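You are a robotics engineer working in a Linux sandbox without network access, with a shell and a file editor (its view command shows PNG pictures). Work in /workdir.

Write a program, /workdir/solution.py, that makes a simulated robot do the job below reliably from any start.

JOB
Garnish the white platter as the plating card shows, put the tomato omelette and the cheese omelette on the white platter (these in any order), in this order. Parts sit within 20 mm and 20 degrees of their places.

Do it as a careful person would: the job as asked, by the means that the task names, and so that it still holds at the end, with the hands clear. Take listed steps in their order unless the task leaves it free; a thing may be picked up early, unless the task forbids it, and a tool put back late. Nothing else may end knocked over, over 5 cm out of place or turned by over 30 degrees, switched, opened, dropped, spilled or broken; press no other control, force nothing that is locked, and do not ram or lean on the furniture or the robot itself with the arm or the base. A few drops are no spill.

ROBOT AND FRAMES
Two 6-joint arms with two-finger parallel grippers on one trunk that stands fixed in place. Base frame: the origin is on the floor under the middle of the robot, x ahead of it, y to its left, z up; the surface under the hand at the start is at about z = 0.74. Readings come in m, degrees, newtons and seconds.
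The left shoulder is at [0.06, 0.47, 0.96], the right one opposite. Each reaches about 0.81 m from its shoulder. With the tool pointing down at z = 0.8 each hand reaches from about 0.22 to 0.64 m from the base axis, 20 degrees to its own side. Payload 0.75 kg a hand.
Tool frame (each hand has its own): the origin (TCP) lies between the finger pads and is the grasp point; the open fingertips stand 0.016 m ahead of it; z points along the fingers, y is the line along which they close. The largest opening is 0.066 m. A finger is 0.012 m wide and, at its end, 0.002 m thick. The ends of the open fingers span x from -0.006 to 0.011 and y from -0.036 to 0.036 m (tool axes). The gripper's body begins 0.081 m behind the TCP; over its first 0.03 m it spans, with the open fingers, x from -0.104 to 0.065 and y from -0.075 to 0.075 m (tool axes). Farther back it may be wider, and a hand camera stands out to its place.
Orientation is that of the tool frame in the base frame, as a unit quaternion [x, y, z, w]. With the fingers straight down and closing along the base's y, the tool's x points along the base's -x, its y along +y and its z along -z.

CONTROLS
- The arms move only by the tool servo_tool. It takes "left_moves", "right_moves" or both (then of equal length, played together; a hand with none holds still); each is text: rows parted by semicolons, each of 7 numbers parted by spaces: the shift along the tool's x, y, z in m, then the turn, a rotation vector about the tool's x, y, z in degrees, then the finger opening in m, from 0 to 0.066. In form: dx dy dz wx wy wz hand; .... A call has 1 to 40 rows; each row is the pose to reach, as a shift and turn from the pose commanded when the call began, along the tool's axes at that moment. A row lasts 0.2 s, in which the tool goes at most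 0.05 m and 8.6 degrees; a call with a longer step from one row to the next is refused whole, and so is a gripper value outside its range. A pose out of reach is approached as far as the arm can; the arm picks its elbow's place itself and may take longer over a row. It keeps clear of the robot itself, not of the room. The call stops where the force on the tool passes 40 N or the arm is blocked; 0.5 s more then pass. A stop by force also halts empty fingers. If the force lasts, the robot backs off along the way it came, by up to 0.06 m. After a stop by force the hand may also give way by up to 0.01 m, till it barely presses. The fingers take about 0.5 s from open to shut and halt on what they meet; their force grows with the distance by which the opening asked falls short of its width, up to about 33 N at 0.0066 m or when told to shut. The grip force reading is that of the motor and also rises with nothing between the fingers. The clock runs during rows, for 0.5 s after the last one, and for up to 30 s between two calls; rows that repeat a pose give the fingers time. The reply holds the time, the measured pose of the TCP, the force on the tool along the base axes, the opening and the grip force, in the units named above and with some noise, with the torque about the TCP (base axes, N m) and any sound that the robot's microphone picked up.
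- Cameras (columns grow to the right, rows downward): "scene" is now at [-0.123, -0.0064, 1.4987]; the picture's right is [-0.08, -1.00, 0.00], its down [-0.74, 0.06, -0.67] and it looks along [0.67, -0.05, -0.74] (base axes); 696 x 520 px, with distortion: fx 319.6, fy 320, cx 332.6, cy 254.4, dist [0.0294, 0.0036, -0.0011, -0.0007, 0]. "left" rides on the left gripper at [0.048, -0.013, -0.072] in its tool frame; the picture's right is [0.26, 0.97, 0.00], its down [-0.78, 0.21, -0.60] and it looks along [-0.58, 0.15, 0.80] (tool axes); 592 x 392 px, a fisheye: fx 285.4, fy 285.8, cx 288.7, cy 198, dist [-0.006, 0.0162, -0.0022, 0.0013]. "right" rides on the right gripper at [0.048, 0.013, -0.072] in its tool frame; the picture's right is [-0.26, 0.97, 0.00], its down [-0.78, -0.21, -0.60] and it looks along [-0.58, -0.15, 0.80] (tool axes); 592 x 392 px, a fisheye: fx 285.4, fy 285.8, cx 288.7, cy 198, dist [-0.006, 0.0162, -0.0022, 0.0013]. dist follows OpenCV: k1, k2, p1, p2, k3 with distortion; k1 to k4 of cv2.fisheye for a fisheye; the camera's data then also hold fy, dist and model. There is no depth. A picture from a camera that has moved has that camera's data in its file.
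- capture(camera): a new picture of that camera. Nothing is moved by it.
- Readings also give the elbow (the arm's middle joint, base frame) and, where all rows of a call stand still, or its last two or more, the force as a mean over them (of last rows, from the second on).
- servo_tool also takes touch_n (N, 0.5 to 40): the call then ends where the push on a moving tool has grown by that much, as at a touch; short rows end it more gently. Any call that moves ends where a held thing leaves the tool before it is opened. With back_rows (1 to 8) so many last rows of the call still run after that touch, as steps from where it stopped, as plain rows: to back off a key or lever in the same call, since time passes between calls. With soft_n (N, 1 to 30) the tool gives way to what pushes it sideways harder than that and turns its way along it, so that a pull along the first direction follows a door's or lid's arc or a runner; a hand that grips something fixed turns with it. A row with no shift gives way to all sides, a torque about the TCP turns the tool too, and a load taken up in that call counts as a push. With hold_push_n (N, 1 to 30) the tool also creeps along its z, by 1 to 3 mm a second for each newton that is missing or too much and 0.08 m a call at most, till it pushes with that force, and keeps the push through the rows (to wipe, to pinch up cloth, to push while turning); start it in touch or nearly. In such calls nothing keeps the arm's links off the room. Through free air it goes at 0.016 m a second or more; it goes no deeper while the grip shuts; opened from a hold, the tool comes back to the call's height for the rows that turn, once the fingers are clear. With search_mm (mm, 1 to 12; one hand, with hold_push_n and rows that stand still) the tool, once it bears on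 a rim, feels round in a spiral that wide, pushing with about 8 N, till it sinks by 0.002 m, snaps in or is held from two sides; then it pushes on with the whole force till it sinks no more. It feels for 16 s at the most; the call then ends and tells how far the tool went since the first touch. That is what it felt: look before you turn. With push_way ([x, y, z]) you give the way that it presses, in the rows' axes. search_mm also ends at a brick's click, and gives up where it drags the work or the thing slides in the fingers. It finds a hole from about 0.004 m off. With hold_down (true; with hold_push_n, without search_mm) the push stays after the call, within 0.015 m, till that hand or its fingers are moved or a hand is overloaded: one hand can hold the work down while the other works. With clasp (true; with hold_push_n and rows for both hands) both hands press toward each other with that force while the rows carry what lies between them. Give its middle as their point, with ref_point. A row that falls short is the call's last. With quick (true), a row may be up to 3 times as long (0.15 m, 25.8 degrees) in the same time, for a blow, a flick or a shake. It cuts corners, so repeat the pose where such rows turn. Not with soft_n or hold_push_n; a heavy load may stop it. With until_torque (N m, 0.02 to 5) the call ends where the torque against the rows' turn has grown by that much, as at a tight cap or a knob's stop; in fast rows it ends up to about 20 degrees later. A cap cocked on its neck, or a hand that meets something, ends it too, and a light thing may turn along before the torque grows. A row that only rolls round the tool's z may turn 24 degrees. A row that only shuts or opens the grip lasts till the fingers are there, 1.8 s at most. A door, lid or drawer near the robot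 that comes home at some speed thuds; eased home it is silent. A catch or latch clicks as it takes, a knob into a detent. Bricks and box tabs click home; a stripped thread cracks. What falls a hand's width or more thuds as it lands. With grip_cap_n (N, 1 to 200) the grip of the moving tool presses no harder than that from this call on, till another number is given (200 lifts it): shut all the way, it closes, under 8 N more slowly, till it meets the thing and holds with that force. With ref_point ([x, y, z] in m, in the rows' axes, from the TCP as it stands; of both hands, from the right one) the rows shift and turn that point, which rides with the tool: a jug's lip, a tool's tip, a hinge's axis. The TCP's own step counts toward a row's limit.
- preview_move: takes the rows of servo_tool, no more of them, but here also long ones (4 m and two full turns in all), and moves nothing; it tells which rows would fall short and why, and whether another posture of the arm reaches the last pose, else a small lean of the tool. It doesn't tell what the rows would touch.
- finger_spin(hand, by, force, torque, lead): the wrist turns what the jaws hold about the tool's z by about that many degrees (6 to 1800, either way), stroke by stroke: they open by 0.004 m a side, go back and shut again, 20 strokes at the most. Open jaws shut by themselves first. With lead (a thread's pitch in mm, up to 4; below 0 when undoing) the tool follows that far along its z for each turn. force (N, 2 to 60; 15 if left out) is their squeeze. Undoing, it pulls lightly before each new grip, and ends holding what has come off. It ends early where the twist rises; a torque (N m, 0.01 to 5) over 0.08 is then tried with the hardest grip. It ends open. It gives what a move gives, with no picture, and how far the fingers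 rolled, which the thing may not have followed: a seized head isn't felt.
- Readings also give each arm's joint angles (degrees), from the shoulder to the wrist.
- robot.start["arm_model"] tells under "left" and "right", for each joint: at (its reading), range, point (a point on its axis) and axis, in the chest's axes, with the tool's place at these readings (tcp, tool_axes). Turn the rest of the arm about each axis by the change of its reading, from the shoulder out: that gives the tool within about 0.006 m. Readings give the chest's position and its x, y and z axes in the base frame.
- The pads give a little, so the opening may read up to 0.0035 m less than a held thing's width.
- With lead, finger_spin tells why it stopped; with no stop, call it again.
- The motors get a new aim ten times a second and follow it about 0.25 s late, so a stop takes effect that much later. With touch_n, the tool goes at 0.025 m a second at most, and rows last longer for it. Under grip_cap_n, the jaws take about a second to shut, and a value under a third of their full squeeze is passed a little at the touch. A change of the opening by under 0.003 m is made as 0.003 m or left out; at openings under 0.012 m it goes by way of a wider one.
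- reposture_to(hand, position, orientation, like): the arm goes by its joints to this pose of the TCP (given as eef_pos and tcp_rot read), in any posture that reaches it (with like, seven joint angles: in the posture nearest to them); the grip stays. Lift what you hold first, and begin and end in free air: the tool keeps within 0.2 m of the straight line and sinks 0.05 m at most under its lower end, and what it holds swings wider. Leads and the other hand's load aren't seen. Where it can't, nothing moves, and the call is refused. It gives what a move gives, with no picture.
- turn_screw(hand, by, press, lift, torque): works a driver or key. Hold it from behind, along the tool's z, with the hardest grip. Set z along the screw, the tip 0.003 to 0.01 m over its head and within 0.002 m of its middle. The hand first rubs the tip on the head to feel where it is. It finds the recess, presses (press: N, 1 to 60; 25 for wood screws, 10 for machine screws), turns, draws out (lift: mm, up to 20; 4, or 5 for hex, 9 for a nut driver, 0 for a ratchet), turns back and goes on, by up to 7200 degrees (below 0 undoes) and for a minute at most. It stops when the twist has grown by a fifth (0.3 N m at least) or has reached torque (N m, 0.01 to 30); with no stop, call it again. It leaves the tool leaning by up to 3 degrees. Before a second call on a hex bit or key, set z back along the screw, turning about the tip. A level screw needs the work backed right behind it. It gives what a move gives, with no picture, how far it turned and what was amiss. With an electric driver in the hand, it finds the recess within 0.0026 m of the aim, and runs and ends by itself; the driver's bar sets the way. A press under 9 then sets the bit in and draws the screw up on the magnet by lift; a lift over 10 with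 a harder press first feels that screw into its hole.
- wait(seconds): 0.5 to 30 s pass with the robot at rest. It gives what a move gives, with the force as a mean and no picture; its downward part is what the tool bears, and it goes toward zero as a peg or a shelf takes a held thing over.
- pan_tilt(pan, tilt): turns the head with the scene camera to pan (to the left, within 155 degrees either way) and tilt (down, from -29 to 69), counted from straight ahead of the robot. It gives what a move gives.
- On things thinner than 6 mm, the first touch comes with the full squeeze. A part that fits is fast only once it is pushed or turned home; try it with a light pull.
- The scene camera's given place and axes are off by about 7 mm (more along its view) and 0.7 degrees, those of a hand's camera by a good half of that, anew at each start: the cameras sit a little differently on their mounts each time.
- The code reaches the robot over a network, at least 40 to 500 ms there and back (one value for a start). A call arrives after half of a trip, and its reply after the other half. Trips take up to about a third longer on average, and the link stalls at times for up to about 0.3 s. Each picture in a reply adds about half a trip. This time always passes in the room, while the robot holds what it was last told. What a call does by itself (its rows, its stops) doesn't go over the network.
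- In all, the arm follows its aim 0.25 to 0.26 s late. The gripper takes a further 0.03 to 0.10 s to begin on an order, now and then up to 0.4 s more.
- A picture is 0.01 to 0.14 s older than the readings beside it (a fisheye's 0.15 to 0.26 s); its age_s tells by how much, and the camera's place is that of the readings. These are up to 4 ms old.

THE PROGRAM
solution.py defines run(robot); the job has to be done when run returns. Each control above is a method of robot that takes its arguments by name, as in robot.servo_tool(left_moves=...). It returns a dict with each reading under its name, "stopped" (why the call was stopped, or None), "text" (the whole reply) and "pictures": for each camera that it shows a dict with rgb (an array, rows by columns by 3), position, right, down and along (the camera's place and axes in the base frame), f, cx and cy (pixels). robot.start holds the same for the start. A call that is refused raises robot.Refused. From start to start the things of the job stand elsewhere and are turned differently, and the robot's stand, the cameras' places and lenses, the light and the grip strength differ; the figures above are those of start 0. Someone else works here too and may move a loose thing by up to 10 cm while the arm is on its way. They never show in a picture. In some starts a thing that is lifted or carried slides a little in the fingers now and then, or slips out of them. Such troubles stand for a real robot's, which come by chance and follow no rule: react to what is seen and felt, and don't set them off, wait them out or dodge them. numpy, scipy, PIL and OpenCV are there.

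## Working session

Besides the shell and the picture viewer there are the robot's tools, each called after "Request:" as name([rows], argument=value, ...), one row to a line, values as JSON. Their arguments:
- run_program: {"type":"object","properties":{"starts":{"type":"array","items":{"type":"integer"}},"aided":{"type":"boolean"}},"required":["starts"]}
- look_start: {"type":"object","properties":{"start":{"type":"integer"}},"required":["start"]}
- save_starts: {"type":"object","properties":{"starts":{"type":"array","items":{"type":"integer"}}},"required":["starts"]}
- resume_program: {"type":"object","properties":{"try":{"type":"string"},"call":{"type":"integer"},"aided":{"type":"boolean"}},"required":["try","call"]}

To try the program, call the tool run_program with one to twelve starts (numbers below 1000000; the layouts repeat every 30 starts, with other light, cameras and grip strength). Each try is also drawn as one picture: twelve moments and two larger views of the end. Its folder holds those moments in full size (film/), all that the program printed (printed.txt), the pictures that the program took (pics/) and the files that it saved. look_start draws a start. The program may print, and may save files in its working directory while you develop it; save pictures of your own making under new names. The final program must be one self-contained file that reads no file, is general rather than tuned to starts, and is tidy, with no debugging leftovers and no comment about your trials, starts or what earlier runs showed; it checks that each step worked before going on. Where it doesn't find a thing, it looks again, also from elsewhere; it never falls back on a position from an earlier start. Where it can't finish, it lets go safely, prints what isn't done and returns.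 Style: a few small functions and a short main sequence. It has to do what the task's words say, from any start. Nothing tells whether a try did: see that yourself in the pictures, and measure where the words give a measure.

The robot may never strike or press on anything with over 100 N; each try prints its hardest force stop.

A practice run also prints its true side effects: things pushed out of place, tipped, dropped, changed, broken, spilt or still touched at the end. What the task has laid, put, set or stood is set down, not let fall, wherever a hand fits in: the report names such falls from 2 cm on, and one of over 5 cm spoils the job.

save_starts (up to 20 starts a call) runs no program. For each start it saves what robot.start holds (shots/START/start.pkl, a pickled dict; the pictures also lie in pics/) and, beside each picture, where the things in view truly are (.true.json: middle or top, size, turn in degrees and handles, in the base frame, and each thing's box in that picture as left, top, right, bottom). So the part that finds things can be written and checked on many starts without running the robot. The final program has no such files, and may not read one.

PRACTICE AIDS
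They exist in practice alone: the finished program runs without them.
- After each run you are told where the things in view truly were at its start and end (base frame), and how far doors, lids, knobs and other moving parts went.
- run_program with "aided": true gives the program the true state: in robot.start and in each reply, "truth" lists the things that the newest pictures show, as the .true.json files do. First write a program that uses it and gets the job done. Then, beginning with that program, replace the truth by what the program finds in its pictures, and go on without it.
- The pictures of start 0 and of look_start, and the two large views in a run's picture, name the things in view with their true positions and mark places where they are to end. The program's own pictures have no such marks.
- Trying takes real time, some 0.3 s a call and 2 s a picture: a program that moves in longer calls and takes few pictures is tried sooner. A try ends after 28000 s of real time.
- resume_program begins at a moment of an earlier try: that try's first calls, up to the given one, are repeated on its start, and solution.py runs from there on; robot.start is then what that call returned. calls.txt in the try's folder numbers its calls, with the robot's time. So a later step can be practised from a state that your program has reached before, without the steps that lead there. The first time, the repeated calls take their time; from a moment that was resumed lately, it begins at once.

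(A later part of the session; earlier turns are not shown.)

```bash
cd /workdir/w && ls src && wc -l src/* && cat build.sh && ./build.sh dev_tail.py && wc -l ../solution.py
```

```text
a_geometry.py
b_things.py
c_view.py
d_hand.py
e_calibrate.py
f_world.py
g_find.py
h_plan.py
i_main.py
   89 src/a_geometry.py
   72 src/b_things.py
  126 src/c_view.py
  130 src/d_hand.py
   54 src/e_calibrate.py
  157 src/f_world.py
  170 src/g_find.py
  129 src/h_plan.py
  150 src/i_main.py
 1077 total
#!/bin/bash
# build.sh [extra files...] -> core.py (importable) and ../solution.py
cd /workdir/w; cat src/*.py > core.py; cat core.py "$@" > ../solution.py
1122 ../solution.py
```

```bash
cd /workdir/w && cat src/a_*.py src/b_*.py src/c_*.py
```

```text
"""Garnish the white platter as the plating card shows, then put both omelettes in its middle.

Poses are 4x4 matrices in the base frame; lengths are in metres and angles in degrees.
"""
from dataclasses import dataclass
from itertools import product

import cv2
import numpy as np
from scipy.spatial.transform import Rotation

TABLE = 0.74
OPEN = 0.066


class Trouble(Exception):
    """A step that cannot be finished."""


# ---------------------------------------------------------------- geometry

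def pose(position=(0, 0, 0), rotation=np.eye(3)):
    position, rotation = np.asarray(position, float), np.asarray(rotation, float)
    result = np.zeros(np.broadcast_shapes(position.shape[:-1], rotation.shape[:-2]) + (4, 4))
    result[..., :3, :3], result[..., :3, 3], result[..., 3, 3] = rotation, position, 1
    return result


def turn(yaw=0, lean=0, roll=0):
    """Turn about z; then lean so that a downward finger points ahead; then roll about x."""
    angles = np.stack(np.broadcast_arrays(yaw, -np.asarray(lean), roll), -1)
    return pose(rotation=Rotation.from_euler("ZYX", angles, degrees=True).as_matrix())


def angles_of(frame):
    return Rotation.from_matrix(frame[..., :3, :3]).as_euler("ZYX", degrees=True) * [1, -1, 1]


def nudge(values):
    """The pose given by a shift and a rotation vector."""
    return pose(values[:3], cv2.Rodrigues(np.radians(values[3:6]))[0])


def apply(frame, points):
    return np.asarray(points) @ np.swapaxes(frame[..., :3, :3], -1, -2) + frame[..., None, :3, 3]


def lifted(frame, height):
    return pose((0, 0, height)) @ frame


def length(vectors):
    return np.linalg.norm(vectors, axis=-1)


def unit(vectors):
    return vectors / (length(vectors)[..., None] + 1e-12)


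def angle_between(first, second):
    return np.degrees(np.arccos(np.clip((unit(first) * unit(second)).sum(-1), -1, 1)))


def wrap(angle, period=360):
    return (angle + period / 2) % period - period / 2


def ring(radius, z, count=24):
    angle = np.linspace(0, 2 * np.pi, count, endpoint=False)
    return np.c_[radius * np.cos(angle), radius * np.sin(angle), np.full(count, z)]


def rounded(size_x, size_y, radius, z):
    arc = ring(radius, z, 32)
    return np.concatenate([arc[np.arange(8 * k, 8 * k + 9) % 32] + [x * (size_x / 2 - radius), y * (size_y / 2 - radius), 0]
                           for k, (x, y) in enumerate([(1, 1), (-1, 1), (-1, -1), (1, -1)])])


def block(xs, ys, zs):
    return np.array(list(product(xs, ys, zs)), float)


def along(loop, count):
    """Evenly spaced points on a closed polygon."""
    loop = np.vstack([loop, loop[:1]])
    way = np.r_[0, np.cumsum(length(np.diff(loop, axis=0)))]
    steps = (np.arange(count) + 0.5) * way[-1] / count
    return np.stack([np.interp(steps, way, column) for column in loop.T], 1)


def lathe(*profile):
    return np.vstack([ring(radius / 1000, z / 1000) for radius, z in profile])


# ---------------------------------------------------------------- shapes

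PLATTER = rounded(0.251, 0.331, 0.045, 0.0165)
BOARD = np.vstack([rounded(0.32, 0.21, 0.012, z) for z in (0.001, 0.012)])
CARD = np.array([[0, 0.21, 0.002], [0, -0.21, 0.002], [0.147, -0.21, 0.262], [0.147, 0.21, 0.262]])
PLATE = np.vstack([rounded(0.124, 0.205, 0.007, z) for z in (0.047, 0.0495)] + [block([0.075], (-0.096, 0.096), [0.047])])
SPATULA = [rounded(0.05, 0.08, 0.01, 0.009), block((-0.003, 0.003), (-0.12, -0.04), [0.01]),
           rounded(0.02, 0.095, 0.008, 0.013) - [0, 0.163, 0]]

# Cross sections of a finger, with y counted outward from the fingertip's inner face.
FINGER = np.vstack([block((-0.0012, 0.0088), (0, 0.0011), [0.016]), block((-0.0187, 0.0192), (0.0046, 0.0228), [-0.035]),
                    block((-0.026, 0.026), (0.006, 0.036), [-0.050]), block((-0.026, 0.026), (0.006, 0.036), [-0.075])])
DOWN = pose(rotation=np.diag([-1, 1, -1]))


@dataclass(eq=False)
class Kind:
    """A kind of part: convex, centred on its origin, and gripped along its y axis."""
    name: str
    shape: np.ndarray
    colour: tuple  # log brightness, redness and yellowness, less those of the table
    faces: tuple = ()  # rims of its flat top and bottom
    round: bool = True
    yaws: tuple = tuple(range(0, 360, 15))  # how it may lie, counted from the card's picture
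    slack: float = 0.0004  # how uneven its outline is
    contrast: np.ndarray = None  # what tells a ragged outline from the edges within it

    def outline(self, eye):
        """The silhouette, then those stretches of the faces' rims that are seen within it."""
        outer = along(silhouette(self.shape, eye), 48)
        rims = [along(silhouette(face, eye), 48) for face in self.faces if (eye[2] - face[0, 2]) * np.sign(face[0, 2]) > 0.02]
        rims = [rim[length(unit(rim - eye)[:, None] - unit(outer - eye)).min(1) * length(eye) > 0.0027] for rim in rims]
        return [outer] + [rim for rim in rims if len(rim) > 3]


TRIANGLE = np.array([[35, 15.5, 0], [33, 19.5, 0], [-33, 19.5, 0], [-35, 15.5, 0], [-3, -19, 0], [3, -19, 0]]) / 1000
SLICES = (TRIANGLE + [0, 0, 0.007], TRIANGLE - [0, 0, 0.007])
BUN = lathe((8, 13), (17, 8), (26, 2), (20, -7), (10, -13))

TOMATO = Kind("tomato slice", lathe((21, 6.5), (21.6, 2), (21.5, -3), (18, -6.5)), (-0.25, 0.56, -0.04), (lathe((21, 6.5)),))
TOAST = Kind("toast triangle", np.vstack(SLICES), (-0.05, 0.07, 0.13), SLICES, round=False, yaws=(-10, -5, 0, 5, 10))
POT = Kind("relish pot", lathe((25, 13), (23, -13.5)), (-0.35, 0.5, 0), (lathe((25, 13)), lathe((21.8, 13))))
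MUSHROOM = Kind("mushroom", lathe((4, 9.5), (9, 8), (14, 5), (16.3, 1), (16.8, -3), (16.5, -6.5), (14, -9.5)),
                (-0.3, 0.1, -0.01), (lathe((14, -9.5)),), slack=0.0007)
PARSLEY = Kind("parsley tuft", lathe((7, 11), (12.5, 6), (15.5, 0), (12.5, -6), (7, -11)), (-1, -0.57, 0.6),
               slack=0.002, contrast=np.array([-0.3, -0.3, 0.3]))
OMELETTE = Kind("omelette", BUN * ([2, 0.94, 1] - [0, 0.15, 0] * (BUN[:, :1] / 0.026) ** 2), (-0.1, 0.15, 0.12),
                round=False, yaws=(-30, -15, 0, 15, 150, 165, 180, 195), slack=0.0027, contrast=np.array([0.12, 0.6, 0.8]))

# The plating card, step by step: x ahead, y to the left and yaw, from the platter's middle.
GARNISH = ([(TOMATO, x, 0.113, 0) for x in (0.075, 0.025, -0.025, -0.075)]
           + [(TOAST, 0.0805, y, -90) for y in (0.04, -0.04)]
           + [(POT, 0.0705, -0.112, 0)]
           + [(MUSHROOM, x, -0.117, 0) for x in (0.0155, -0.0315, -0.0785)]
           + [(PARSLEY, -0.0855, 0, 0)])
PLATING = GARNISH + [(OMELETTE, -0.008, -0.032, -40), (OMELETTE, -0.002, 0.046, -40)]


@dataclass(eq=False)
class Part:
    kind: Kind
    frame: np.ndarray
    score: float = 0.0

    @property
    def centre(self):
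        return self.frame[:3, 3]

# ---------------------------------------------------------------- pictures

def camera_pose(picture):
    axes = np.column_stack([picture["right"], picture["down"], picture["along"]])
    return pose(picture["position"], Rotation.from_matrix(axes).as_matrix())


def sample(image, pixels, outside=0):
    """The image's values at an array of pixel positions."""
    flat = np.asarray(pixels, np.float32).reshape(-1, 2)
    padded = np.resize(flat, (len(flat) // 1000 + 1, 1000, 2))
    values = cv2.remap(image, padded, None, cv2.INTER_LINEAR, borderValue=(outside,) * 4)
    return values.reshape(-1, *image.shape[2:])[:len(flat)].reshape(pixels.shape[:-1] + image.shape[2:])


class View:
    """A picture as log brightness, redness and yellowness, with the pose of its camera."""

    def __init__(self, picture, hand=None):
        self.lens, self.hand, self.given = picture, hand, camera_pose(picture)
        self.frame, self.opening = self.given, hand and hand.opening
        red, green, blue = cv2.split(np.log(cv2.GaussianBlur(picture["rgb"].astype(np.float32), (0, 0), 0.8) + 10))
        self.colour = cv2.merge([(red + green + blue) / 3, red - green, green - blue])
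        self.clear = np.ones(red.shape, np.float32)
        if hand:
            self.follow_hand()

    def follow_hand(self):
        """Place the camera by what is known of its arm, and mask the fingers."""
        self.frame = self.hand.true_camera(self.given)
        self.clear[:] = 0
        cv2.circle(self.clear, (int(self.lens["cx"]), int(self.lens["cy"])), 285, 1, -1)
        for side in (-1, 1):
            finger = (FINGER + [0, self.opening / 2, 0]) * [1, side, 1]
            edges = np.linspace(finger[:, None], finger[None], 6).reshape(-1, 3)
            pixels = self.pixels(apply(np.linalg.inv(self.hand.mount @ nudge(self.hand.errors[:6])), edges))
            cv2.fillConvexPoly(self.clear, cv2.convexHull(pixels.astype(np.int32)), 0)
        self.clear = cv2.erode(self.clear, np.ones((7, 7)))

    def pixels(self, points):
        """Project points given in the camera's frame."""
        lens, k = self.lens, self.lens["dist"]
        x, y, z = np.moveaxis(points, -1, 0)
        if lens["model"] == "fisheye":
            radius = np.hypot(x, y) + 1e-12
            angle = np.minimum(np.arctan2(radius, z), 1.4)
            scale = angle * np.polyval([*k[::-1], 1], angle ** 2) / radius
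            x, y = x * scale, y * scale
        else:
            x, y = x / np.maximum(z, 1e-3), y / np.maximum(z, 1e-3)
            square = x * x + y * y
            scale = np.polyval([k[4], k[1], k[0], 1], square) + 2 * k[2] * y + 2 * k[3] * x
            x, y = x * scale + k[3] * square, y * scale + k[2] * square
        return np.stack([x * lens["f"] + lens["cx"], y * lens["fy"] + lens["cy"]], -1)

    def project(self, points):
        return self.pixels(apply(np.linalg.inv(self.frame), points))

    def magnification(self, point):
        return self.lens["f"] / length(self.frame[:3, 3] - point)

    def outline(self, kind, frame):
        seen = np.linalg.inv(self.frame) @ frame
        return [self.pixels(apply(seen, loop)) for loop in kind.outline(np.linalg.inv(seen)[:3, 3])]

    def look_up(self, pixels):
        """The colours at these pixels, and whether each is in clear view."""
        return sample(self.colour, pixels), sample(self.clear, pixels) > 0.99


def silhouette(shape, eye):
    """The corners of a convex shape's outline, clockwise as seen from the eye."""
    rays = shape - eye
    ahead = unit(unit(rays).mean(0))
    across = unit(np.cross(ahead, [0.6, 0.8, 0]))
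    flat = rays @ np.c_[across, np.cross(ahead, across)] / np.maximum(rays @ ahead, 1e-3)[:, None]
    return shape[cv2.convexHull(flat.astype(np.float32), returnPoints=False)[:, 0]]


def outward(pixels):
    tangent = unit(np.roll(pixels, -1, -2) - np.roll(pixels, 1, -2))
    return np.stack([tangent[..., 1], -tangent[..., 0]], -1)


def find_edges(view, pixels, normals, reach, contrast=None):
    """A near and clear edge across each outline point, and how far it can be trusted.

    With a contrast (colour weights), only an outward drop of that colour counts."""
    steps = np.arange(-reach - 1.5, reach + 1.6, 0.5)
    colours, clear = view.look_up(pixels[:, None] + steps[:, None] * normals[:, None])
    drop = colours[:, :-4] - colours[:, 4:]
    strength = (length(drop * [1, 2, 2]) if contrast is None else drop @ contrast).clip(0) * (clear[:, :-4] & clear[:, 4:])
    before, peak, after, steps = strength[:, :-2], strength[:, 1:-1], strength[:, 2:], steps[3:-3]
    peak = peak * (before > 0) * (after > 0) * (peak >= np.maximum(before, after))
    best = np.arange(len(peak)), (peak / (peak + 0.2) * (1 - 0.5 * (steps / reach) ** 2)).argmax(1)
    fine = np.clip((after - before) / (2 * (2 * peak - before - after) + 1e-6), -1, 1)[best]
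    return pixels + (steps[best[1]] + fine / 2)[:, None] * normals, np.clip(peak[best] / 0.1 - 0.3, 0, 1)


def align(sights, values, spread, reaches, mean=None):
    """Adjust values until outlines lie on the edges in the pictures.

    sights(values) lists (view, pose of a thing in that camera's frame, outline, contrast), where
    outline(eye) gives closed loops of points; spread tells how far values may stray from their mean."""
    mean = values if mean is None else mean
    for reach in reaches:
        matches = []
        for view, frame, outline, contrast in sights(values):
            loops = outline(np.linalg.inv(frame)[:3, 3])
            points, normals = np.vstack(loops), np.vstack([outward(view.pixels(apply(frame, loop))) for loop in loops])
            matches.append((points, normals, *find_edges(view, view.pixels(apply(frame, points)), normals, reach, contrast)))

        def misfit(trial):
            return np.concatenate([((view.pixels(apply(frame, points)) - edges) * normals).sum(1)
                                   for (view, frame, *_), (points, normals, edges, _) in zip(sights(trial), matches)])

        now, trust = misfit(values), np.concatenate([match[3] for match in matches])
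        slopes = np.stack([(misfit(values + 1e-3 * step) - now) / 1e-3 for step in np.diag(spread)], 1)
        step = np.zeros(len(values))
        for width in np.geomspace(reach, reach / 5, 6):
            weighted = slopes.T * trust / (1 + ((now + slopes @ step) / width) ** 2) ** 2 / (reach / 2) ** 2
            step = -np.linalg.solve(weighted @ slopes + np.eye(len(values)), weighted @ now + (values - mean) / spread)
        values = values + step * spread
    return values
```

```bash
cd /workdir/w && cat src/d_*.py src/e_*.py src/f_*.py
```

```text
# ---------------------------------------------------------------- arms

SQUEEZE = 4  # newtons: too little to dent soft food
UPPER_ARM, FOREARM, WRIST = 0.3059, 0.3, 0.2
# Expected errors: camera mount (shift, turn), six joint zeros, sag of shoulder and elbow (degrees per metre).
ARM_SPREAD = np.array([0.003] * 3 + [0.4] * 3 + [1, 1.5, 1.5, 3, 3, 3] + [2, 2])


class Hand:
    """One arm. Its poses are true ones: it corrects its motors' readings by its own errors."""

    def __init__(self, robot, side):
        self.robot, self.side = robot, side
        self.shoulder = np.add(robot.start["chest position"], robot.start["arm_model"][side]["point"][1])
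        self.facing = 25 if side == "right" else -35
        self.errors = np.zeros(len(ARM_SPREAD))
        self.read(robot.start)
        self.aim, self.grip = self.reading, OPEN
        self.mount = np.linalg.inv(self.reading) @ camera_pose(robot.start["pictures"][side])

    def read(self, reply):
        self.reading = pose(reply[self.side + "_eef_pos"], Rotation.from_quat(reply[self.side + "_tcp_rot"]).as_matrix())
        self.opening, self.bearing = reply[self.side + "_opening"], reply[self.side + "_contact_force"][2]

    def posture(self, tool):
        """Wrist, elbow and the upper arm's rise for tool poses."""
        wrist = tool[..., :3, 3] - WRIST * tool[..., :3, 2]
        span = wrist - self.shoulder
        cosine = (UPPER_ARM ** 2 + length(span) ** 2 - FOREARM ** 2) / (2 * UPPER_ARM * length(span))
        rise = (np.arcsin(unit(span)[..., 2]) + np.arccos(np.clip(cosine, -1, 1)))[..., None]
        elbow = self.shoulder + UPPER_ARM * (unit(span * [1, 1, 0]) * np.cos(rise) + np.sin(rise) * [0, 0, 1])
        return wrist, elbow, np.degrees(rise[..., 0])

    def reaches(self, tool):
        """Whether tool poses leave each joint some room, with the wrist bent well away from straight."""
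        wrist, elbow, rise = self.posture(tool)
        span, forearm = length(wrist - self.shoulder), unit(wrist - elbow)
        hinge = unit(np.cross(forearm, tool[..., :3, 2]))
        bend, roll = angle_between(forearm, tool[..., :3, 2]), angle_between(hinge, np.cross([0, 0, 1], wrist - self.shoulder))
        twist = wrap(angles_of(tool @ DOWN)[..., 0] - self.facing)
        spin = wrap(np.degrees(np.arctan2((hinge * tool[..., :3, 0]).sum(-1), (hinge * tool[..., :3, 1]).sum(-1))) + twist) - twist
        rise = rise + self.errors[7] + self.errors[12] * (span - 0.33)
        return (0.18 < span) & (span < 0.6) & (rise > 9.5) & (20 < bend) & (bend < 118) & (roll < 70) & (abs(spin) < 155) & (abs(twist) < 135)

    def true_tool(self, reading, errors=None):
        errors = self.errors if errors is None else errors
        wrist, elbow, _ = self.posture(reading)
        hinge = unit(np.cross([0, 0, 1], wrist - self.shoulder))
        forearm, tool = unit(wrist - elbow), reading[:3, 2]
        points = [self.shoulder, self.shoulder, elbow, wrist, wrist, wrist]
        axes = [np.array([0, 0, 1]), hinge, hinge, forearm, unit(np.cross(forearm, tool)), tool]
        levers = (wrist + 0.08 * tool - np.array([self.shoulder, elbow])) @ np.cross(hinge, [0, 0, 1])
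        angles = errors[6:12] + np.r_[0, errors[12:14] * (levers - [0.4, 0.25]), 0, 0, 0]
        for point, axis, angle in reversed(list(zip(points, axes, angles))):
            reading = nudge(np.r_[point, axis * angle]) @ pose(-point) @ reading
        return reading

    def true_camera(self, given, errors=None):
        errors = self.errors if errors is None else errors
        return self.true_tool(given @ np.linalg.inv(self.mount), errors) @ self.mount @ nudge(errors[:6])

    def reading_for(self, tool):
        reading = tool
        for _ in range(4):
            reading = reading @ np.linalg.inv(self.true_tool(reading)) @ tool
        return reading

    @property
    def tool(self):
        return self.true_tool(self.reading)

    def path(self, start, end, pace):
        """Poses from start to end, eased in and out; the wrist goes straight, so it stays within reach."""
        ends = np.array([start, end])
        angles = angles_of(ends @ DOWN)
        angles[:, 0] = wrap(angles[:, 0] - self.facing) + self.facing
        places = np.c_[self.posture(ends)[0][:, :2], ends[:, 2, 3]]
        need = max(length(places[1] - places[0]) / pace, length(angles[1] - angles[0]) / 7.5)
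        for count in range(int(need) + 2, 100):
            speeds = np.minimum(np.minimum(np.arange(1, count + 1), np.arange(count, 0, -1)), 2)
            share = np.r_[0, np.cumsum(speeds)][:, None] / speeds.sum()
            poses = turn(*(angles[0] + share * (angles[1] - angles[0])).T) @ DOWN
            poses[:, :3, 3] = places[0] + share * (places[1] - places[0]) + WRIST * poses[:, :3, 2] * [1, 1, 0]
            if length(np.diff(poses[:, :3, 3], axis=0)).max() < pace and np.diff(share, axis=0).max() * need <= 1:
                return list(poses[1:])

    def play(self, poses, **options):
        """Send motor poses as rows. Returns False if the arm was stopped."""
        for first in range(0, len(poses), 40):
            steps = np.linalg.inv(self.aim) @ np.array(poses[first:first + 40])
            rows = np.c_[steps[:, :3, 3], Rotation.from_matrix(steps[:, :3, :3]).as_rotvec(degrees=True)]
            text = "; ".join(" ".join(f"{value:.5f}" for value in [*row, self.grip]) for row in rows)
            reply = self.robot.servo_tool(**{self.side + "_moves": text}, **options)
            self.read(reply)
            self.aim = self.aim @ steps[-1]
            if reply["stopped"] or length(self.aim[:3, 3] - self.reading[:3, 3]) > 0.035:
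                self.aim = self.reading
                self.read(self.robot.wait(seconds=1.5))
                return False
        return True

    def move(self, *targets, pace=0.04):
        poses = [self.aim]
        for target in targets:
            poses += self.path(poses[-1], self.reading_for(target), pace)
        return self.play(poses[1:] + poses[-1:])

    def settle(self, target):
        """Go to a nearby pose and shift the aim until the soft joints have got there, but lean on nothing."""
        wanted = self.reading_for(target)
        for gain in (1, 0.8, 0.6, 0.6):
            miss = wanted[:3, 3] - self.reading[:3, 3]
            if length(miss) < 0.0012:
                break
            lead = np.clip(self.aim[:3, 3] + gain * miss - wanted[:3, 3], -0.008, (0.008, 0.008, 0.016))
            aim = pose(lead) @ wanted
            if not self.play(self.path(self.aim, aim, 0.01) + [aim]):
                return False
            if self.bearing > 5.5:
                return self.play([lifted(self.aim, self.reading[2, 3] - self.aim[2, 3] - 0.001)] * 2)
        return True

        self.grip = opening
        self.play([self.aim] * 2, grip_cap_n=SQUEEZE)

    def look(self):
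        return View(self.robot.capture(camera=self.side)["pictures"][self.side], self)


# ---------------------------------------------------------------- the table's large things

WHITE, GREEN, GREY, RED = np.array([[1, -0.33, -0.67], [0, -1, 0.3], [-0.4, -0.7, 0], [0, 1, 0]])
LANDMARKS = {"platter": (PLATTER, WHITE), "board": (BOARD, GREEN), "card": (CARD, WHITE), "iron": (PLATE, GREY)}
CORNER, EXTENT = np.array([0.15, -0.70]), np.array([0.80, 1.25])


def table_grid(cell, z):
    """Points on a level plane over the work area; rows run along x."""
    rows, columns = np.indices(np.round(EXTENT / cell).astype(int))
    return np.dstack([CORNER[0] + rows * cell, CORNER[1] + columns * cell, np.full(rows.shape, z)])


def paint(image, points, cell, value, corner=CORNER):
    """Fill the convex hull of points, seen from above."""
    pixels = np.round((points[:, 1::-1] - corner[::-1]) / cell * 16).astype(np.int32)
    return cv2.fillConvexPoly(image, cv2.convexHull(pixels), value, shift=4)


def on_table(x, y, yaw):
    return pose((x, y, TABLE)) @ turn(yaw)


def find_pattern(view, patches, yaws, low=(0.25, -0.55), cell=0.004):
    """Where flat outlines each have the most of their colour inside and the least around: x, y and yaw."""
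    scores = []
    for outline, contrast in patches:
        grid = table_grid(cell, TABLE + outline[:, 2].max())
        image = view.look_up(view.project(grid))[0] @ contrast
        image = np.maximum(image, np.median(image))
        insides = [paint(np.zeros((129, 129)), apply(turn(yaw), outline), cell, 1, np.full(2, -64 * cell)) for yaw in yaws]
        arounds = [cv2.dilate(inside, np.ones((7, 7))) - inside for inside in insides]
        scores.append([cv2.filter2D(image, -1, a / a.sum() - b / b.sum()) for a, b in zip(insides, arounds)])
    score = np.maximum(scores, 0).prod(0) ** (1 / len(patches)) * ((grid[..., :2] > low) & (grid[..., :2] < np.add(low, (0.5, 0.9)).clip(max=(0.9, 0.36)))).all(-1)
    if score.max() < 0.08:
        raise Trouble("the platter, the board, the card or the iron is not to be seen")
    turned, row, column = np.unravel_index(score.argmax(), score.shape)
    return [*grid[row, column, :2], yaws[turned]]


def find_landmarks(view):
    platter = find_pattern(view, [(PLATTER, WHITE)], range(-45, 46, 3))
    board = find_pattern(view, [(BOARD, GREEN)], range(-90, 90, 3))
    card = find_pattern(view, [(block((0, 0.05), (-0.213, 0.213), [0.002]), WHITE)], range(-20, 21, 2), (platter[0] + 0.125, -0.55))
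    iron = find_pattern(view, [(PLATE, GREY), (block((-0.15, -0.07), (-0.09, 0.09), [0.05]), RED)], range(-20, 21, 4), (0.25, 0))
    return np.array([platter, board, card, iron])


def landmark_sights(view, camera, places):
    inverse = np.linalg.inv(camera)
    return [(view, inverse @ on_table(*place), lambda eye, shape=shape: [along(silhouette(shape, eye), 120)], contrast)
            for place, (shape, contrast) in zip(places, LANDMARKS.values())]


# ---------------------------------------------------------------- obstacles and free paths

CELL = 0.002
MARGINS = (0, 0.002, 0.006, 0.012)


def hand_points(opening):
    """Points on the lower side of the fingers, and of the rail, the cameras and the wrist."""
    share = np.array([0, 0.08, 0.16, 0.28, 0.45, 0.7, 1])[:, None, None]
    finger = (FINGER[:4] + share * (FINGER[4:8] - FINGER[:4])).reshape(-1, 3)
    finger = np.vstack([finger, (finger[0::4] + finger[3::4]) / 2, FINGER[8:]]) + [0, opening / 2, 0]
    body = [block((-0.035, 0, 0.03), np.linspace(-0.076, 0.076, 9), (-0.078, -0.105)),
            block((0.045, 0.066), (-0.025, 0, 0.025), (-0.069, -0.09)),
            block((-0.11, -0.085, -0.06), (-0.026, 0, 0.026), (-0.09, -0.135)),
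            block((-0.04, 0.04), (-0.04, 0.04), (-0.15, -0.23))]
    return np.vstack([finger, finger * [1, -1, 1]]), np.vstack(body)


class Relief:
    """Heights over the table, widened by each of the margins."""

    def __init__(self, world, without=None, bare=False):
        grid = table_grid(CELL, TABLE)
        heights = np.full(grid.shape[:2], TABLE, np.float32)
        heights[grid[..., 0] < 0.19] = 0.85
        heights[grid[..., 1] > 0.5] = 1.0
        heights[grid[..., 1] < -0.66] = 1.3
        for frame, points in [(world.board, BOARD)] + ([] if bare else world.solids(without)):
            points = apply(frame, points)
            heights = np.maximum(heights, paint(np.zeros_like(heights), points, CELL, points[:, 2].max()))
        for frame, profile in world.slopes():
            heights = np.maximum(heights, TABLE + profile(*np.moveaxis(apply(np.linalg.inv(frame), grid), -1, 0)[:2]))
        disks = [cv2.getStructuringElement(cv2.MORPH_ELLIPSE, (2 * round(margin / CELL) + 1,) * 2) for margin in MARGINS]
        self.grid, self.heights = grid, heights.astype(np.float32)
        self.maps = np.dstack([cv2.dilate(heights, disk) for disk in disks])

    def overlap(self, points):
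        """For each margin, how far a set of points must rise to be clear."""
        cells = np.clip(np.round((points[..., :2] - CORNER) / CELL).astype(int), 0, np.array(self.maps.shape[:2]) - 1)
        return (self.maps[cells[..., 0], cells[..., 1]] - points[..., 2:]).max(-2)


def platter_profile(x, y):
    beyond = np.stack([abs(x) - 0.08, abs(y) - 0.12], -1)
    edge = length(np.maximum(beyond, 0)) - 0.0455
    return np.where(edge < 0, np.interp(edge, [-0.02, -0.004], [0.006, 0.017]), 0)


def card_profile(x, y):
    return np.where((abs(y) < 0.211) & (x > -0.002), np.interp(x, [0, 0.15, 0.45], [0.004, 0.265, 0.3]), 0)


def iron_profile(x, y):
    """The hot plate with its two wells and its handle, and the open lid behind it."""
    lengthwise, crosswise = 0.86 * x + 0.51 * (abs(y) - 0.0515), 0.86 * (abs(y) - 0.0515) - 0.51 * x
    inside = 0.077 - np.hypot(lengthwise, abs(crosswise) + 0.043)
    height = np.interp(x, [0.06, 0.062, 0.076, 0.135], [0.05, 0.06, 0.06, 0.29]) - np.clip(1.2 * inside, 0, 0.016)
    return np.where((abs(y) < 0.107) & (x > -0.155) & (x < 0.18), height, 0)


class World:
    """What is known of the table."""

    def __init__(self, robot=None):
        self.robot, self.hands = robot, robot and [Hand(robot, "left"), Hand(robot, "right")]
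        self.places, self.scene_errors = np.zeros((4, 3)), np.zeros(6)
        self.spatula, self.parts, self.surveys = None, [], 0

    platter = property(lambda self: on_table(*self.places[0]))
    board = property(lambda self: on_table(*self.places[1]))
    card = property(lambda self: on_table(*self.places[2]))
    iron = property(lambda self: on_table(*self.places[3]))

    def solids(self, without=None):
        spatula = [] if self.spatula is None else [(self.spatula, piece) for piece in SPATULA]
        return spatula + [(part.frame, part.kind.shape) for part in self.parts if part is not without]

    def slopes(self):
        return [(self.platter, platter_profile), (self.card, card_profile), (self.iron, iron_profile)]


def park(hand):
    rest = pose((0.29, hand.shoulder[1] * 0.93, 1.0)) @ DOWN
    if length(hand.tool[:3, 3] - rest[:3, 3]) > 0.04:
        hand.move(lifted(hand.tool, max(0.89 - hand.tool[2, 3], 0)), rest)


def make_way(world, hand):
    for other in world.hands:
        if other is not hand:
            park(other)


def travel(hand, relief, target, load=None, gap=0.025):
    """Go to a pose: up as far as the way needs, across, and down."""
    points = np.vstack([*hand_points(max(hand.grip, hand.opening)), *([] if load is None else [load])])
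    start = hand.true_tool(hand.aim)
    middle = hand.path(start, target, 0.05)
    middle = middle[len(middle) // 2]
    routes = []
    for back in (0, 0.08, 0.16):
        stops = [start, *([pose((-back, 0, 0)) @ middle] if back else []), target]
        way = np.array([start] + [step for a, b in zip(stops, stops[1:]) for step in hand.path(a, b, 0.02)])
        level = (way[:, 2, 3] + relief.overlap(apply(way, points))[:, -1]).max() + gap
        stops = [lifted(stop, max(level - stop[2, 3], 0)) for stop in stops]
        routes.append((level + back / 8 + (not hand.reaches(np.array(stops[1:])).all()), back, stops))
    stops = min(routes)[2]
    stops = stops[int(stops[0][2, 3] - start[2, 3] < 0.002):] + [target] * int(stops[-1][2, 3] - target[2, 3] > 0.001)
    return hand.move(*stops, pace=0.045 if load is None else 0.03)


def viewpoint(hand, relief, point, distance, yaw, lean):
    """The free pose nearest to the wanted yaw and lean that has the point in clear view; None if there is none."""
    options = block(np.arange(-120, 121, 10), np.arange(-20, 51, 5), (0, 0.04, 0.1))
    ahead = distance + options[:, 2]
    sight = np.c_[-0.25 * (ahead - 0.06), 0 * ahead, ahead]
    poses = pose(point) @ turn(yaw + options[:, 0], options[:, 1]) @ DOWN @ pose(-sight)
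    free = relief.overlap(apply(poses, np.vstack(hand_points(OPEN))))[:, -1] < -0.015
    cost = abs(options[:, 0]) / 2 + abs(options[:, 1] - lean) + 800 * options[:, 2] + np.where(free & hand.reaches(poses), 0, np.inf)
    return poses[cost.argmin()] if np.isfinite(cost.min()) else None


def look_at(hand, world, point, distance, yaw, lean):
    relief, hand.grip = Relief(world), OPEN
    make_way(world, hand)
    target = viewpoint(hand, relief, point, distance, yaw, lean)
    if target is not None:
        travel(hand, relief, target)
    return hand.look()


def finger_sights(view, camera):
    """The edges of the open fingers, which show how a camera sits on its hand."""
    corners = FINGER[[4, 0, 2]].tolist() + [FINGER[3] + 0.7 * (FINGER[7] - FINGER[3])]
    edge = np.vstack([np.linspace(a, b, count + 2)[1:-1] for a, b, count in zip(corners, corners[1:], (40, 12, 30))])
    edge = edge + [0, OPEN / 2, 0]
    return [(view, np.linalg.inv(camera), lambda eye: [edge, (edge * [1, -1, 1])[::-1]], np.array([-0.3, 0, 0]))]


def calibrate(world, hands, overview, views, reaches):
    """Fit the arms' errors, the scene camera and the landmarks to the outlines in all views."""
    spread = np.r_[[0.006] * 3, [0.6] * 3, [0.03, 0.03, 5] * 4, ARM_SPREAD, ARM_SPREAD]
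    mean = np.r_[np.zeros(6), world.places.ravel(), 0 * ARM_SPREAD, 0 * ARM_SPREAD]

    def sights(values):
        errors = dict(zip(hands, values[18:].reshape(2, -1)))
        cameras = [overview.given @ nudge(values[:6])] + [view.hand.true_camera(view.given, errors[view.hand]) for view in views]
        found = [landmark_sights(view, camera, values[6:18].reshape(4, 3)) for view, camera in zip([overview, *views], cameras)]
        return sum(found + [finger_sights(hand.fingers, hand.mount @ nudge(errors[hand][:6])) for hand in hands], [])

    values = align(sights, np.r_[world.scene_errors, world.places.ravel(), hands[0].errors, hands[1].errors], spread, reaches, mean)
    world.scene_errors, world.places = values[:6], values[6:18].reshape(4, 3)
    hands[0].errors, hands[1].errors = values[18:].reshape(2, -1)
    overview.frame = overview.given @ nudge(world.scene_errors)
    for view in views:
        view.follow_hand()
```

```bash
cd /workdir/w && cat src/g_*.py src/h_*.py
```

```text
# ---------------------------------------------------------------- finding the parts

def edge_field(image, floor):
    """Edge directions as complex numbers with doubled angles, of size near 1 where the step is above floor."""
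    slope = (cv2.Sobel(image, -1, 1, 0) + 1j * cv2.Sobel(image, -1, 0, 1)) / 8
    field = (np.atleast_3d(slope) ** 2).sum(-1)
    return field / (abs(field) + floor ** 2)


class Chart:
    """Several views blended into one picture from straight above, in colours relative to the table's."""

    def __init__(self, world, views):
        self.grid, ground = table_grid(CELL, TABLE), Relief(world, bare=True).heights
        self.grid[..., 2] = cv2.GaussianBlur(np.minimum(ground, TABLE + 0.04), (0, 0), 3) + 0.011
        wood = (ground == TABLE) & (abs(self.grid[..., 0] - world.places[1, 0] - 0.07) < 0.25) & (abs(self.grid[..., 1] + 0.1) < 0.5)
        total, weights = 0, 1e-9
        for view in views:
            colour, clear = view.look_up(view.project(self.grid))
            rays = view.frame[:3, 3] - self.grid
            weight = cv2.blur(cv2.erode(clear * 1.0, np.ones((7, 7))), (7, 7)) * unit(rays)[..., 2] ** 8 / length(rays) ** 3
            if view is views[0]:
                colour = first = colour - np.median(colour[wood], 0)
            total += weight[..., None] * (colour - np.median((colour - first)[(weight > weight.max() / 5) & (ground < 0.8)], 0))
            weights += weight
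        self.colour, self.ground = total / weights[..., None], ground
        self.edges = edge_field(self.colour * [1, 2, 2], 0.04)

    def likeness(self, colour):
        return np.exp(-length((self.colour - colour) / [0.5, 0.16, 0.14]) ** 2 / (1 + abs(colour[1]) + abs(colour[2])) ** 2)

    def match(self, pieces, colour, yaws):
        """For each cell, how well a footprint fits there by its edges and its first piece's colour, and at which yaw."""
        size, likeness, scores = int(length(np.vstack(pieces)).max() / CELL) + 4, self.likeness(colour), []
        for yaw in yaws:
            masks = [paint(np.zeros((2 * size + 1,) * 2), apply(turn(yaw), piece), CELL, 1, np.full(2, -size * CELL)) for piece in pieces]
            rim = edge_field(cv2.GaussianBlur(np.max(masks, 0), (0, 0), 1), 0.15)
            edges = cv2.filter2D(self.edges.real, -1, rim.real) + cv2.filter2D(self.edges.imag, -1, rim.imag)
            scores.append(edges / abs(rim).sum() * cv2.filter2D(likeness, -1, masks[0] / masks[0].sum()).clip(0) ** 0.5)
        return np.max(scores, 0) * (self.ground < TABLE + 0.058), np.array(yaws)[np.argmax(scores, 0)]

    def candidates(self, kind, taken, count):
        """The likeliest places for a kind of part, away from the points that are taken."""
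        score, yaw = self.match([kind.shape], kind.colour, [0] if kind.round else range(0, 360, 10))
        if kind is OMELETTE:
            score *= 2 * cv2.blur(abs(self.edges), (11, 11))
        else:
            score *= self.ground < TABLE + 0.03
        if kind is POT:
            score *= cv2.filter2D(self.likeness((-0.6, -0.1, -0.35)), -1, np.pad(np.zeros((15, 15)), 6, constant_values=0.01))
        found = []
        for _ in range(count):
            for point in taken + [frame[:3, 3] for frame, _ in found]:
                score[length(self.grid[..., :2] - point[:2]) < 0.03] = 0
            cell = np.unravel_index(score.argmax(), score.shape)
            found.append((pose(self.grid[cell]) @ turn(yaw[cell]), score[cell]))
        return found


def outline_score(kind, frame, views):
    """The share of a part's visible outline that lies on edges in the views; its faces' rims add to that."""
    outer, inner = [], []
    for view in views:
        slack = 0.6 + kind.slack * view.magnification(frame[:3, 3])
        for index, pixels in enumerate(view.outline(kind, frame)):
            edges, trust = find_edges(view, pixels, outward(pixels), round(1 + 1.5 * slack), kind.contrast)
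            hits = trust * np.exp(-(length(edges - pixels) / slack) ** 2 / 2)
            (inner if index else outer).extend(hits[view.look_up(pixels)[1]] - 0.3 * bool(index))
    return (sum(outer) + sum(inner) / 2) / max(len(outer), 30)


def crispness(part, views):
    """How abruptly the shading changes across the rims within a part's outline: 0.2 or more at a real rim."""
    peaks = []
    for view in views:
        for pixels in view.outline(part.kind, part.frame)[1:]:
            profiles = view.look_up(pixels[:, None] + np.arange(-4.5, 5)[:, None] * outward(pixels)[:, None])[0]
            slopes = length(cv2.blur(np.diff(profiles, axis=1), (1, 3)) * [1, 2, 2])
            peaks.extend((slopes[:, 2:-2] - np.maximum(slopes[:, :-4], slopes[:, 4:])).max(1))
    return 10 * np.clip(peaks or [0], -0.03, 0.03).mean()


def fit_part(kind, frame, views, spread, reaches):
    """Shift and turn a part, by about spread, until its outline lies on the edges in the views."""
    def placed(values):
        return pose(frame[:3, 3]) @ nudge(values) @ pose(rotation=frame[:3, :3])

    def sights(values):
        there = placed(values)
        return [(view, inverse @ there, kind.outline, kind.contrast) for view, inverse in zip(views, inverses)]

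    inverses = [np.linalg.inv(view.frame) for view in views]
    frame = placed(align(sights, np.zeros(6), np.array(spread), reaches))
    return Part(kind, frame, outline_score(kind, frame, views))


def best_views(views, point, count=4):
    around = point + ring(0.02, 0, 8)
    worth = [view.look_up(view.project(around))[1].mean() ** 2 / length(view.frame[:3, 3] - point) for view in views]
    return [views[index] for index in np.argsort(worth)[::-1][:count] if worth[index] > 0]


def sweep(kind, frames, views, rise):
    """The frames, each shifted to where its outline best follows the edges in the views, best first."""
    steps = np.arange(-0.018, 0.019, 0.003)
    shifts, centre = block(steps, steps, np.arange(-0.002, rise + 0.003, 0.002)), frames[0][:3, 3]
    scores = np.zeros((len(frames), len(shifts)))
    for view in views:
        field = edge_field(view.colour * [1, 2, 2], 0.03) * view.clear
        field = cv2.GaussianBlur(np.dstack([field.real, field.imag]), (0, 0), 0.0013 * view.magnification(centre))
        offsets = view.project(centre + shifts) - view.project(centre[None])
        for score, frame in zip(scores, frames):
            loops = view.outline(kind, frame)
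            across = (np.vstack([outward(loop) for loop in loops])[::2] @ [1, 1j]) ** 2
            score += sample(field, np.vstack(loops)[::2] + offsets[:, None]).reshape(len(shifts), -1) @ across.view(float)
    return [pose(shifts[scores[index].argmax()]) @ frames[index] for index in np.argsort(-scores.max(1))]


def locate(kind, guess, views, ground):
    """The pose near a guess that fits the views best: lying flat, or else leaning, on edge or overturned."""
    views, yaw = best_views(views, guess[:3, 3]), angles_of(guess)[0]
    if not views:
        return Part(kind, guess)
    radius = 0.015 if kind is OMELETTE else 0.012 + length(kind.shape).max()
    nearby = ground.heights[length(ground.grid[..., :2] - guess[:2, 3]) < radius]
    low, rise = nearby.min(), min(np.ptp(nearby), 0.016) * (kind is not OMELETTE)
    scale = max(view.magnification(guess[:3, 3]) for view in views) / 1000

    def best_fit(turns, tilt):
        starts = [pose((*guess[:2, 3], low - apply(each, kind.shape)[:, 2].min())) @ each for each in turns]
        if kind.contrast is None:
            starts, reaches = sweep(kind, starts, views, rise)[:5], np.array([3, 2, 1, 0])
        else:
            starts, reaches = [lifted(starts[0], rise / 2)], np.array([14, 10, 7, 5, 4])
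        spread = [0.01, 0.01, 0.002 + rise / 4, tilt, tilt, 15]
        return max((fit_part(kind, start, views, spread, np.round(2 + scale * reaches)) for start in starts), key=lambda part: part.score)

    def leaning(*tilts):
        ways = block(range(0, 360, 30), tilts, [0] if kind.round else (-10, 0, 10))
        return [turn(way, tilt) @ turn(yaw + spin - way) for way, tilt, spin in ways]

    fits = [(0, best_fit(turn(yaw + np.arange(0, 360 if kind is TOAST else 1, 10)), 0.01))]
    if kind in (TOMATO, TOAST, MUSHROOM):
        fits.append((0.08, best_fit(turn(np.arange(0, 360, 10), 0, -90), 3)))
    if kind.contrast is None and rise > 0.002:
        fits.append((0.05, best_fit(leaning(15, 30, 45), 12)))
    if kind is MUSHROOM:
        overturned = [best_fit(turn([0], 180), 0.01)] + ([best_fit(leaning(125, 140, 155), 6)] if rise > 0.002 else [])
        fits += [(0.23 - crispness(part, views), part) for part in overturned]
    return max(fits, key=lambda fit: fit[1].score - fit[0])[1]


def find_parts(world, views):
    """Look for the spatula and for as many parts of each kind as the card needs."""
    chart = Chart(world, views)
    score, yaw = chart.match(SPATULA, (0, 0.35, 0.35), range(-30, 31))
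    cell = np.unravel_index(score.argmax(), score.shape)
    world.spatula = on_table(*chart.grid[cell][:2], yaw[cell]) if score[cell] > 0.25 else None
    world.parts = []
    ground = Relief(world)
    for kind in (POT, PARSLEY, TOMATO, OMELETTE, TOAST, MUSHROOM):
        needed, found = sum(step[0] is kind for step in PLATING), []
        for guess, likeness in chart.candidates(kind, [part.centre for part in world.parts], needed + 4):
            if sum(worth > 1.05 for worth, _ in found) < needed and likeness > 0.1:
                part = locate(kind, guess, views[1:], ground)
                others = world.parts + [other for _, other in found]
                if part.score > 0.3 and all(length(part.centre - other.centre) > 0.025 for other in others):
                    found.append((part.score + likeness, part))
        world.parts += [part for _, part in sorted(found, key=lambda pair: -pair[0])[:needed]]

# ---------------------------------------------------------------- planning a transfer

PAD = np.array([0.0035, 0, 0.016])  # the middle between the fingertips, in the tool's frame
GAPS = ((0.010, 0), (0.006, 0.4), (0.0035, 1.2))  # room between an open finger and the part, and its cost


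@dataclass
class Transfer:
    """How one hand takes a part to a goal: tool poses and finger openings at both ends."""
    cost: float
    hand: Hand = None
    goal: np.ndarray = None
    pick: np.ndarray = None
    place: np.ndarray = None
    width: float = 0
    pick_opening: float = 0
    place_opening: float = 0


def cheapest(transfers):
    return min(transfers, key=lambda transfer: transfer.cost)


def grasps(kind, standing, thorough):
    """Tool poses in a part's frame, with the part's width between the fingers and a cost for each."""
    skews = (0, -15, 15, -30, 30) if kind is TOAST and not standing else [0]
    depths = [-1] if kind is OMELETTE else (2, 4, 6.5, 9, 13)
    options = product([0] if kind.round else (0, 180), skews, range(-128, 129, 4 if thorough else 8), depths, (0, 4, 7)[:1 + 2 * (thorough and kind.round)])
    side, skew, lean, depth, short = np.array(list(options)).T
    upright = turn(0, 0, 90 * standing)
    across = kind.shape @ upright[:3, :3]
    waist = across[abs(across[:, 1]) > abs(across[:, 1]).max() - 1e-4, 2].mean() * (not standing)
    width = np.ptp(across[:, 1]) / np.cos(np.radians(skew))
    middle = pose(np.c_[-width / 2 * np.sin(np.radians(skew)) - short / 1000, 0 * skew, waist + 0 * skew])
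    tools = middle @ upright @ turn(side + skew, lean) @ DOWN @ pose(np.outer(depth / 1000, [0, 0, 1]) - PAD)
    return tools, width, abs(skew) / 10 + short / 3 + np.interp(depth, (2, 4, 9), (1.6, 0.5, 0)) * (kind is not OMELETTE)


def retreat(tool, distance):
    """A tool pose drawn back as straight up as the flat sides of its fingers allow."""
    across = tool[..., :3, 1]
    return pose(distance * unit([0, 0, 1] - across * across[..., 2:])) @ tool


def tool_costs(hand, relief, tools, widths, gaps):
    """The cost of having the tool at each pose around a part, and the best opening there."""
    cost, opening = np.full(tools.shape[:-2], np.inf), np.zeros(tools.shape[:-2])
    usable = tools[..., 2, 2] < -0.55
    for distance in (0, 0.035):
        usable[usable] = hand.reaches(retreat(tools[usable], distance)) if usable.any() else []
    if not usable.any():
        return cost, opening
    tools, widths = tools[usable], np.broadcast_to(widths, usable.shape)[usable]
    fingers, body = hand_points(0)
    sides = np.repeat([[0, 0.5, 0], [0, -0.5, 0]], len(fingers) // 2, 0)

    def crowding(openings):
        overlap = relief.overlap(apply(tools, fingers + sides * openings[:, None, None]))
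        return np.where(overlap[:, 0] < -0.0005, np.clip(overlap / 0.003 + 0.7, 0, 1) @ [3, 2, 0.8, 0.3], np.inf)

    openings = np.array([np.minimum(widths + 2 * gap, OPEN) for gap, _ in gaps])
    shut = crowding(widths)
    costs = np.array([np.maximum(shut, crowding(each)) + extra for each, (_, extra) in zip(openings, gaps)])
    clearance = -relief.overlap(apply(tools, body))[:, -2:]
    yaw, lean, roll = angles_of(tools @ DOWN).T
    span = length(hand.posture(tools)[0] - hand.shoulder)
    strain = (wrap(yaw - hand.facing) / 110) ** 2 + ((lean - 8) / 45) ** 2 + (roll / 25) ** 2 + np.interp(span, (0.57, 0.6), (0, 1))
    cost[usable] = costs.min(0) + strain + np.where(clearance[:, 0] > 0.002, np.interp(clearance[:, 1], (0, 0.015), (3, 0)), np.inf)
    opening[usable] = openings[costs.argmin(0), np.arange(len(tools))]
    return cost, opening


def resting(kind, frames, relief):
    """The frames, raised or lowered until the part rests on what is below it."""
    return pose(relief.overlap(apply(frames, kind.shape))[..., :1] * [0, 0, 1]) @ frames


def free_spots(kind, goal, relief):
    """The goal at each yaw allowed, shifted a little where something is in the way, and the cost of each."""
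    shifts = np.vstack([[0, 0, 0], ring(0.004, 0, 8), ring(0.008, 0, 8), ring(0.011, 0, 8)])
    spots = pose(shifts) @ (goal @ turn(kind.yaws))[:, None]
    overlap = relief.overlap(apply(spots, kind.shape))
    cost = np.clip(overlap / 0.003, 0, 1) @ [4, 2, 0.3, 0] + length(shifts) / 0.006 + np.where(overlap[..., 0] > 0.002, np.inf, 0)
    return spots[np.arange(len(spots)), cost.argmin(1)], cost.min(1) + (np.abs(kind.yaws) / 7) ** 1.5 * (kind is TOAST)


def plan_transfer(hand, relief, part, goal, tilts, thorough):
    """The best way for a hand to take a part to a goal, where it may be let go tilted by one of these angles."""
    kind, tilts = part.kind, np.union1d(tilts, np.negative(tilts))
    standing = kind is TOAST and abs(part.frame[2, 2]) < 0.4
    tools, widths, cost = grasps(kind, standing, thorough)
    ways = block(range(0, 360 if kind.round else 1, 5 if thorough else 15), [0], [0] if standing else (-16, -8, 0, 8, 16))
    picks = (part.frame @ turn(*ways.T))[:, None] @ tools
    pick_cost, pick_opening = tool_costs(hand, relief, picks, widths, [(0.0045, 0)] if kind is OMELETTE else GAPS)
    pick_cost += (ways[:, 2:] / 11) ** 2 + cost
    held = np.argsort(pick_cost.min(0))[:min(np.isfinite(pick_cost.min(0)).sum(), 200)]
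    if not len(held):
        return Transfer(np.inf)
    spots, spot_cost = free_spots(kind, goal, relief)
    spot, lean, roll = np.array(list(product(range(len(spots)), [0] if standing else tilts, tilts if standing else (-8, 0, 8)))).T
    ends = spots[spot] @ turn(0, lean, roll)
    places = (ends if kind is OMELETTE else resting(kind, ends, relief))[:, None] @ tools[held]
    place_cost, place_opening = tool_costs(hand, relief, places, widths[held], ((0.005, 0), (0.003, 0.5)))
    place_cost += (spot_cost[spot] + abs(lean / 10) ** 1.5 + abs(roll / 8) ** 1.5)[:, None]
    total = pick_cost.min(0)[held] + place_cost.min(0)
    best = total.argmin()
    pick, place = (pick_cost[:, held[best]].argmin(), held[best]), (place_cost[:, best].argmin(), best)
    return Transfer(total[best], hand, spots[spot[place[0]]], picks[pick], places[place], widths[held[best]], pick_opening[pick], place_opening[place])


def on_platter(world, kind, x, y, yaw):
    return world.platter @ pose((x, y, 0.006 - kind.shape[:, 2].min())) @ turn(yaw)


def plan(world, part, goal, thorough=False):
    """The next transfer toward a goal: straight there, or else to a stop in the platter's middle for a new grip."""
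    def best(start, end, tilts=(0, 8, 16)):
        return cheapest(plan_transfer(hand, relief, start, end, tilts, thorough and start is part) for hand in world.hands)

    relief, kind = Relief(world, without=part), part.kind
    options = [best(part, goal)]
    if options[0].cost > 6:
        for y, yaw in product((-0.03, 0.04), [0] if kind.round else range(0, 360, 60)):
            first = best(part, on_platter(world, kind, -0.01, y, yaw), (0, 16) if part.frame[2, 2] > 0.5 else (0, 16, 32, 44, 54, 66, 78))
            if np.isfinite(first.cost):
                first.cost += best(Part(kind, first.goal), goal).cost + 0.5
                options.append(first)
    return cheapest(options) if thorough or np.isfinite(cheapest(options).cost) else plan(world, part, goal, True)
```

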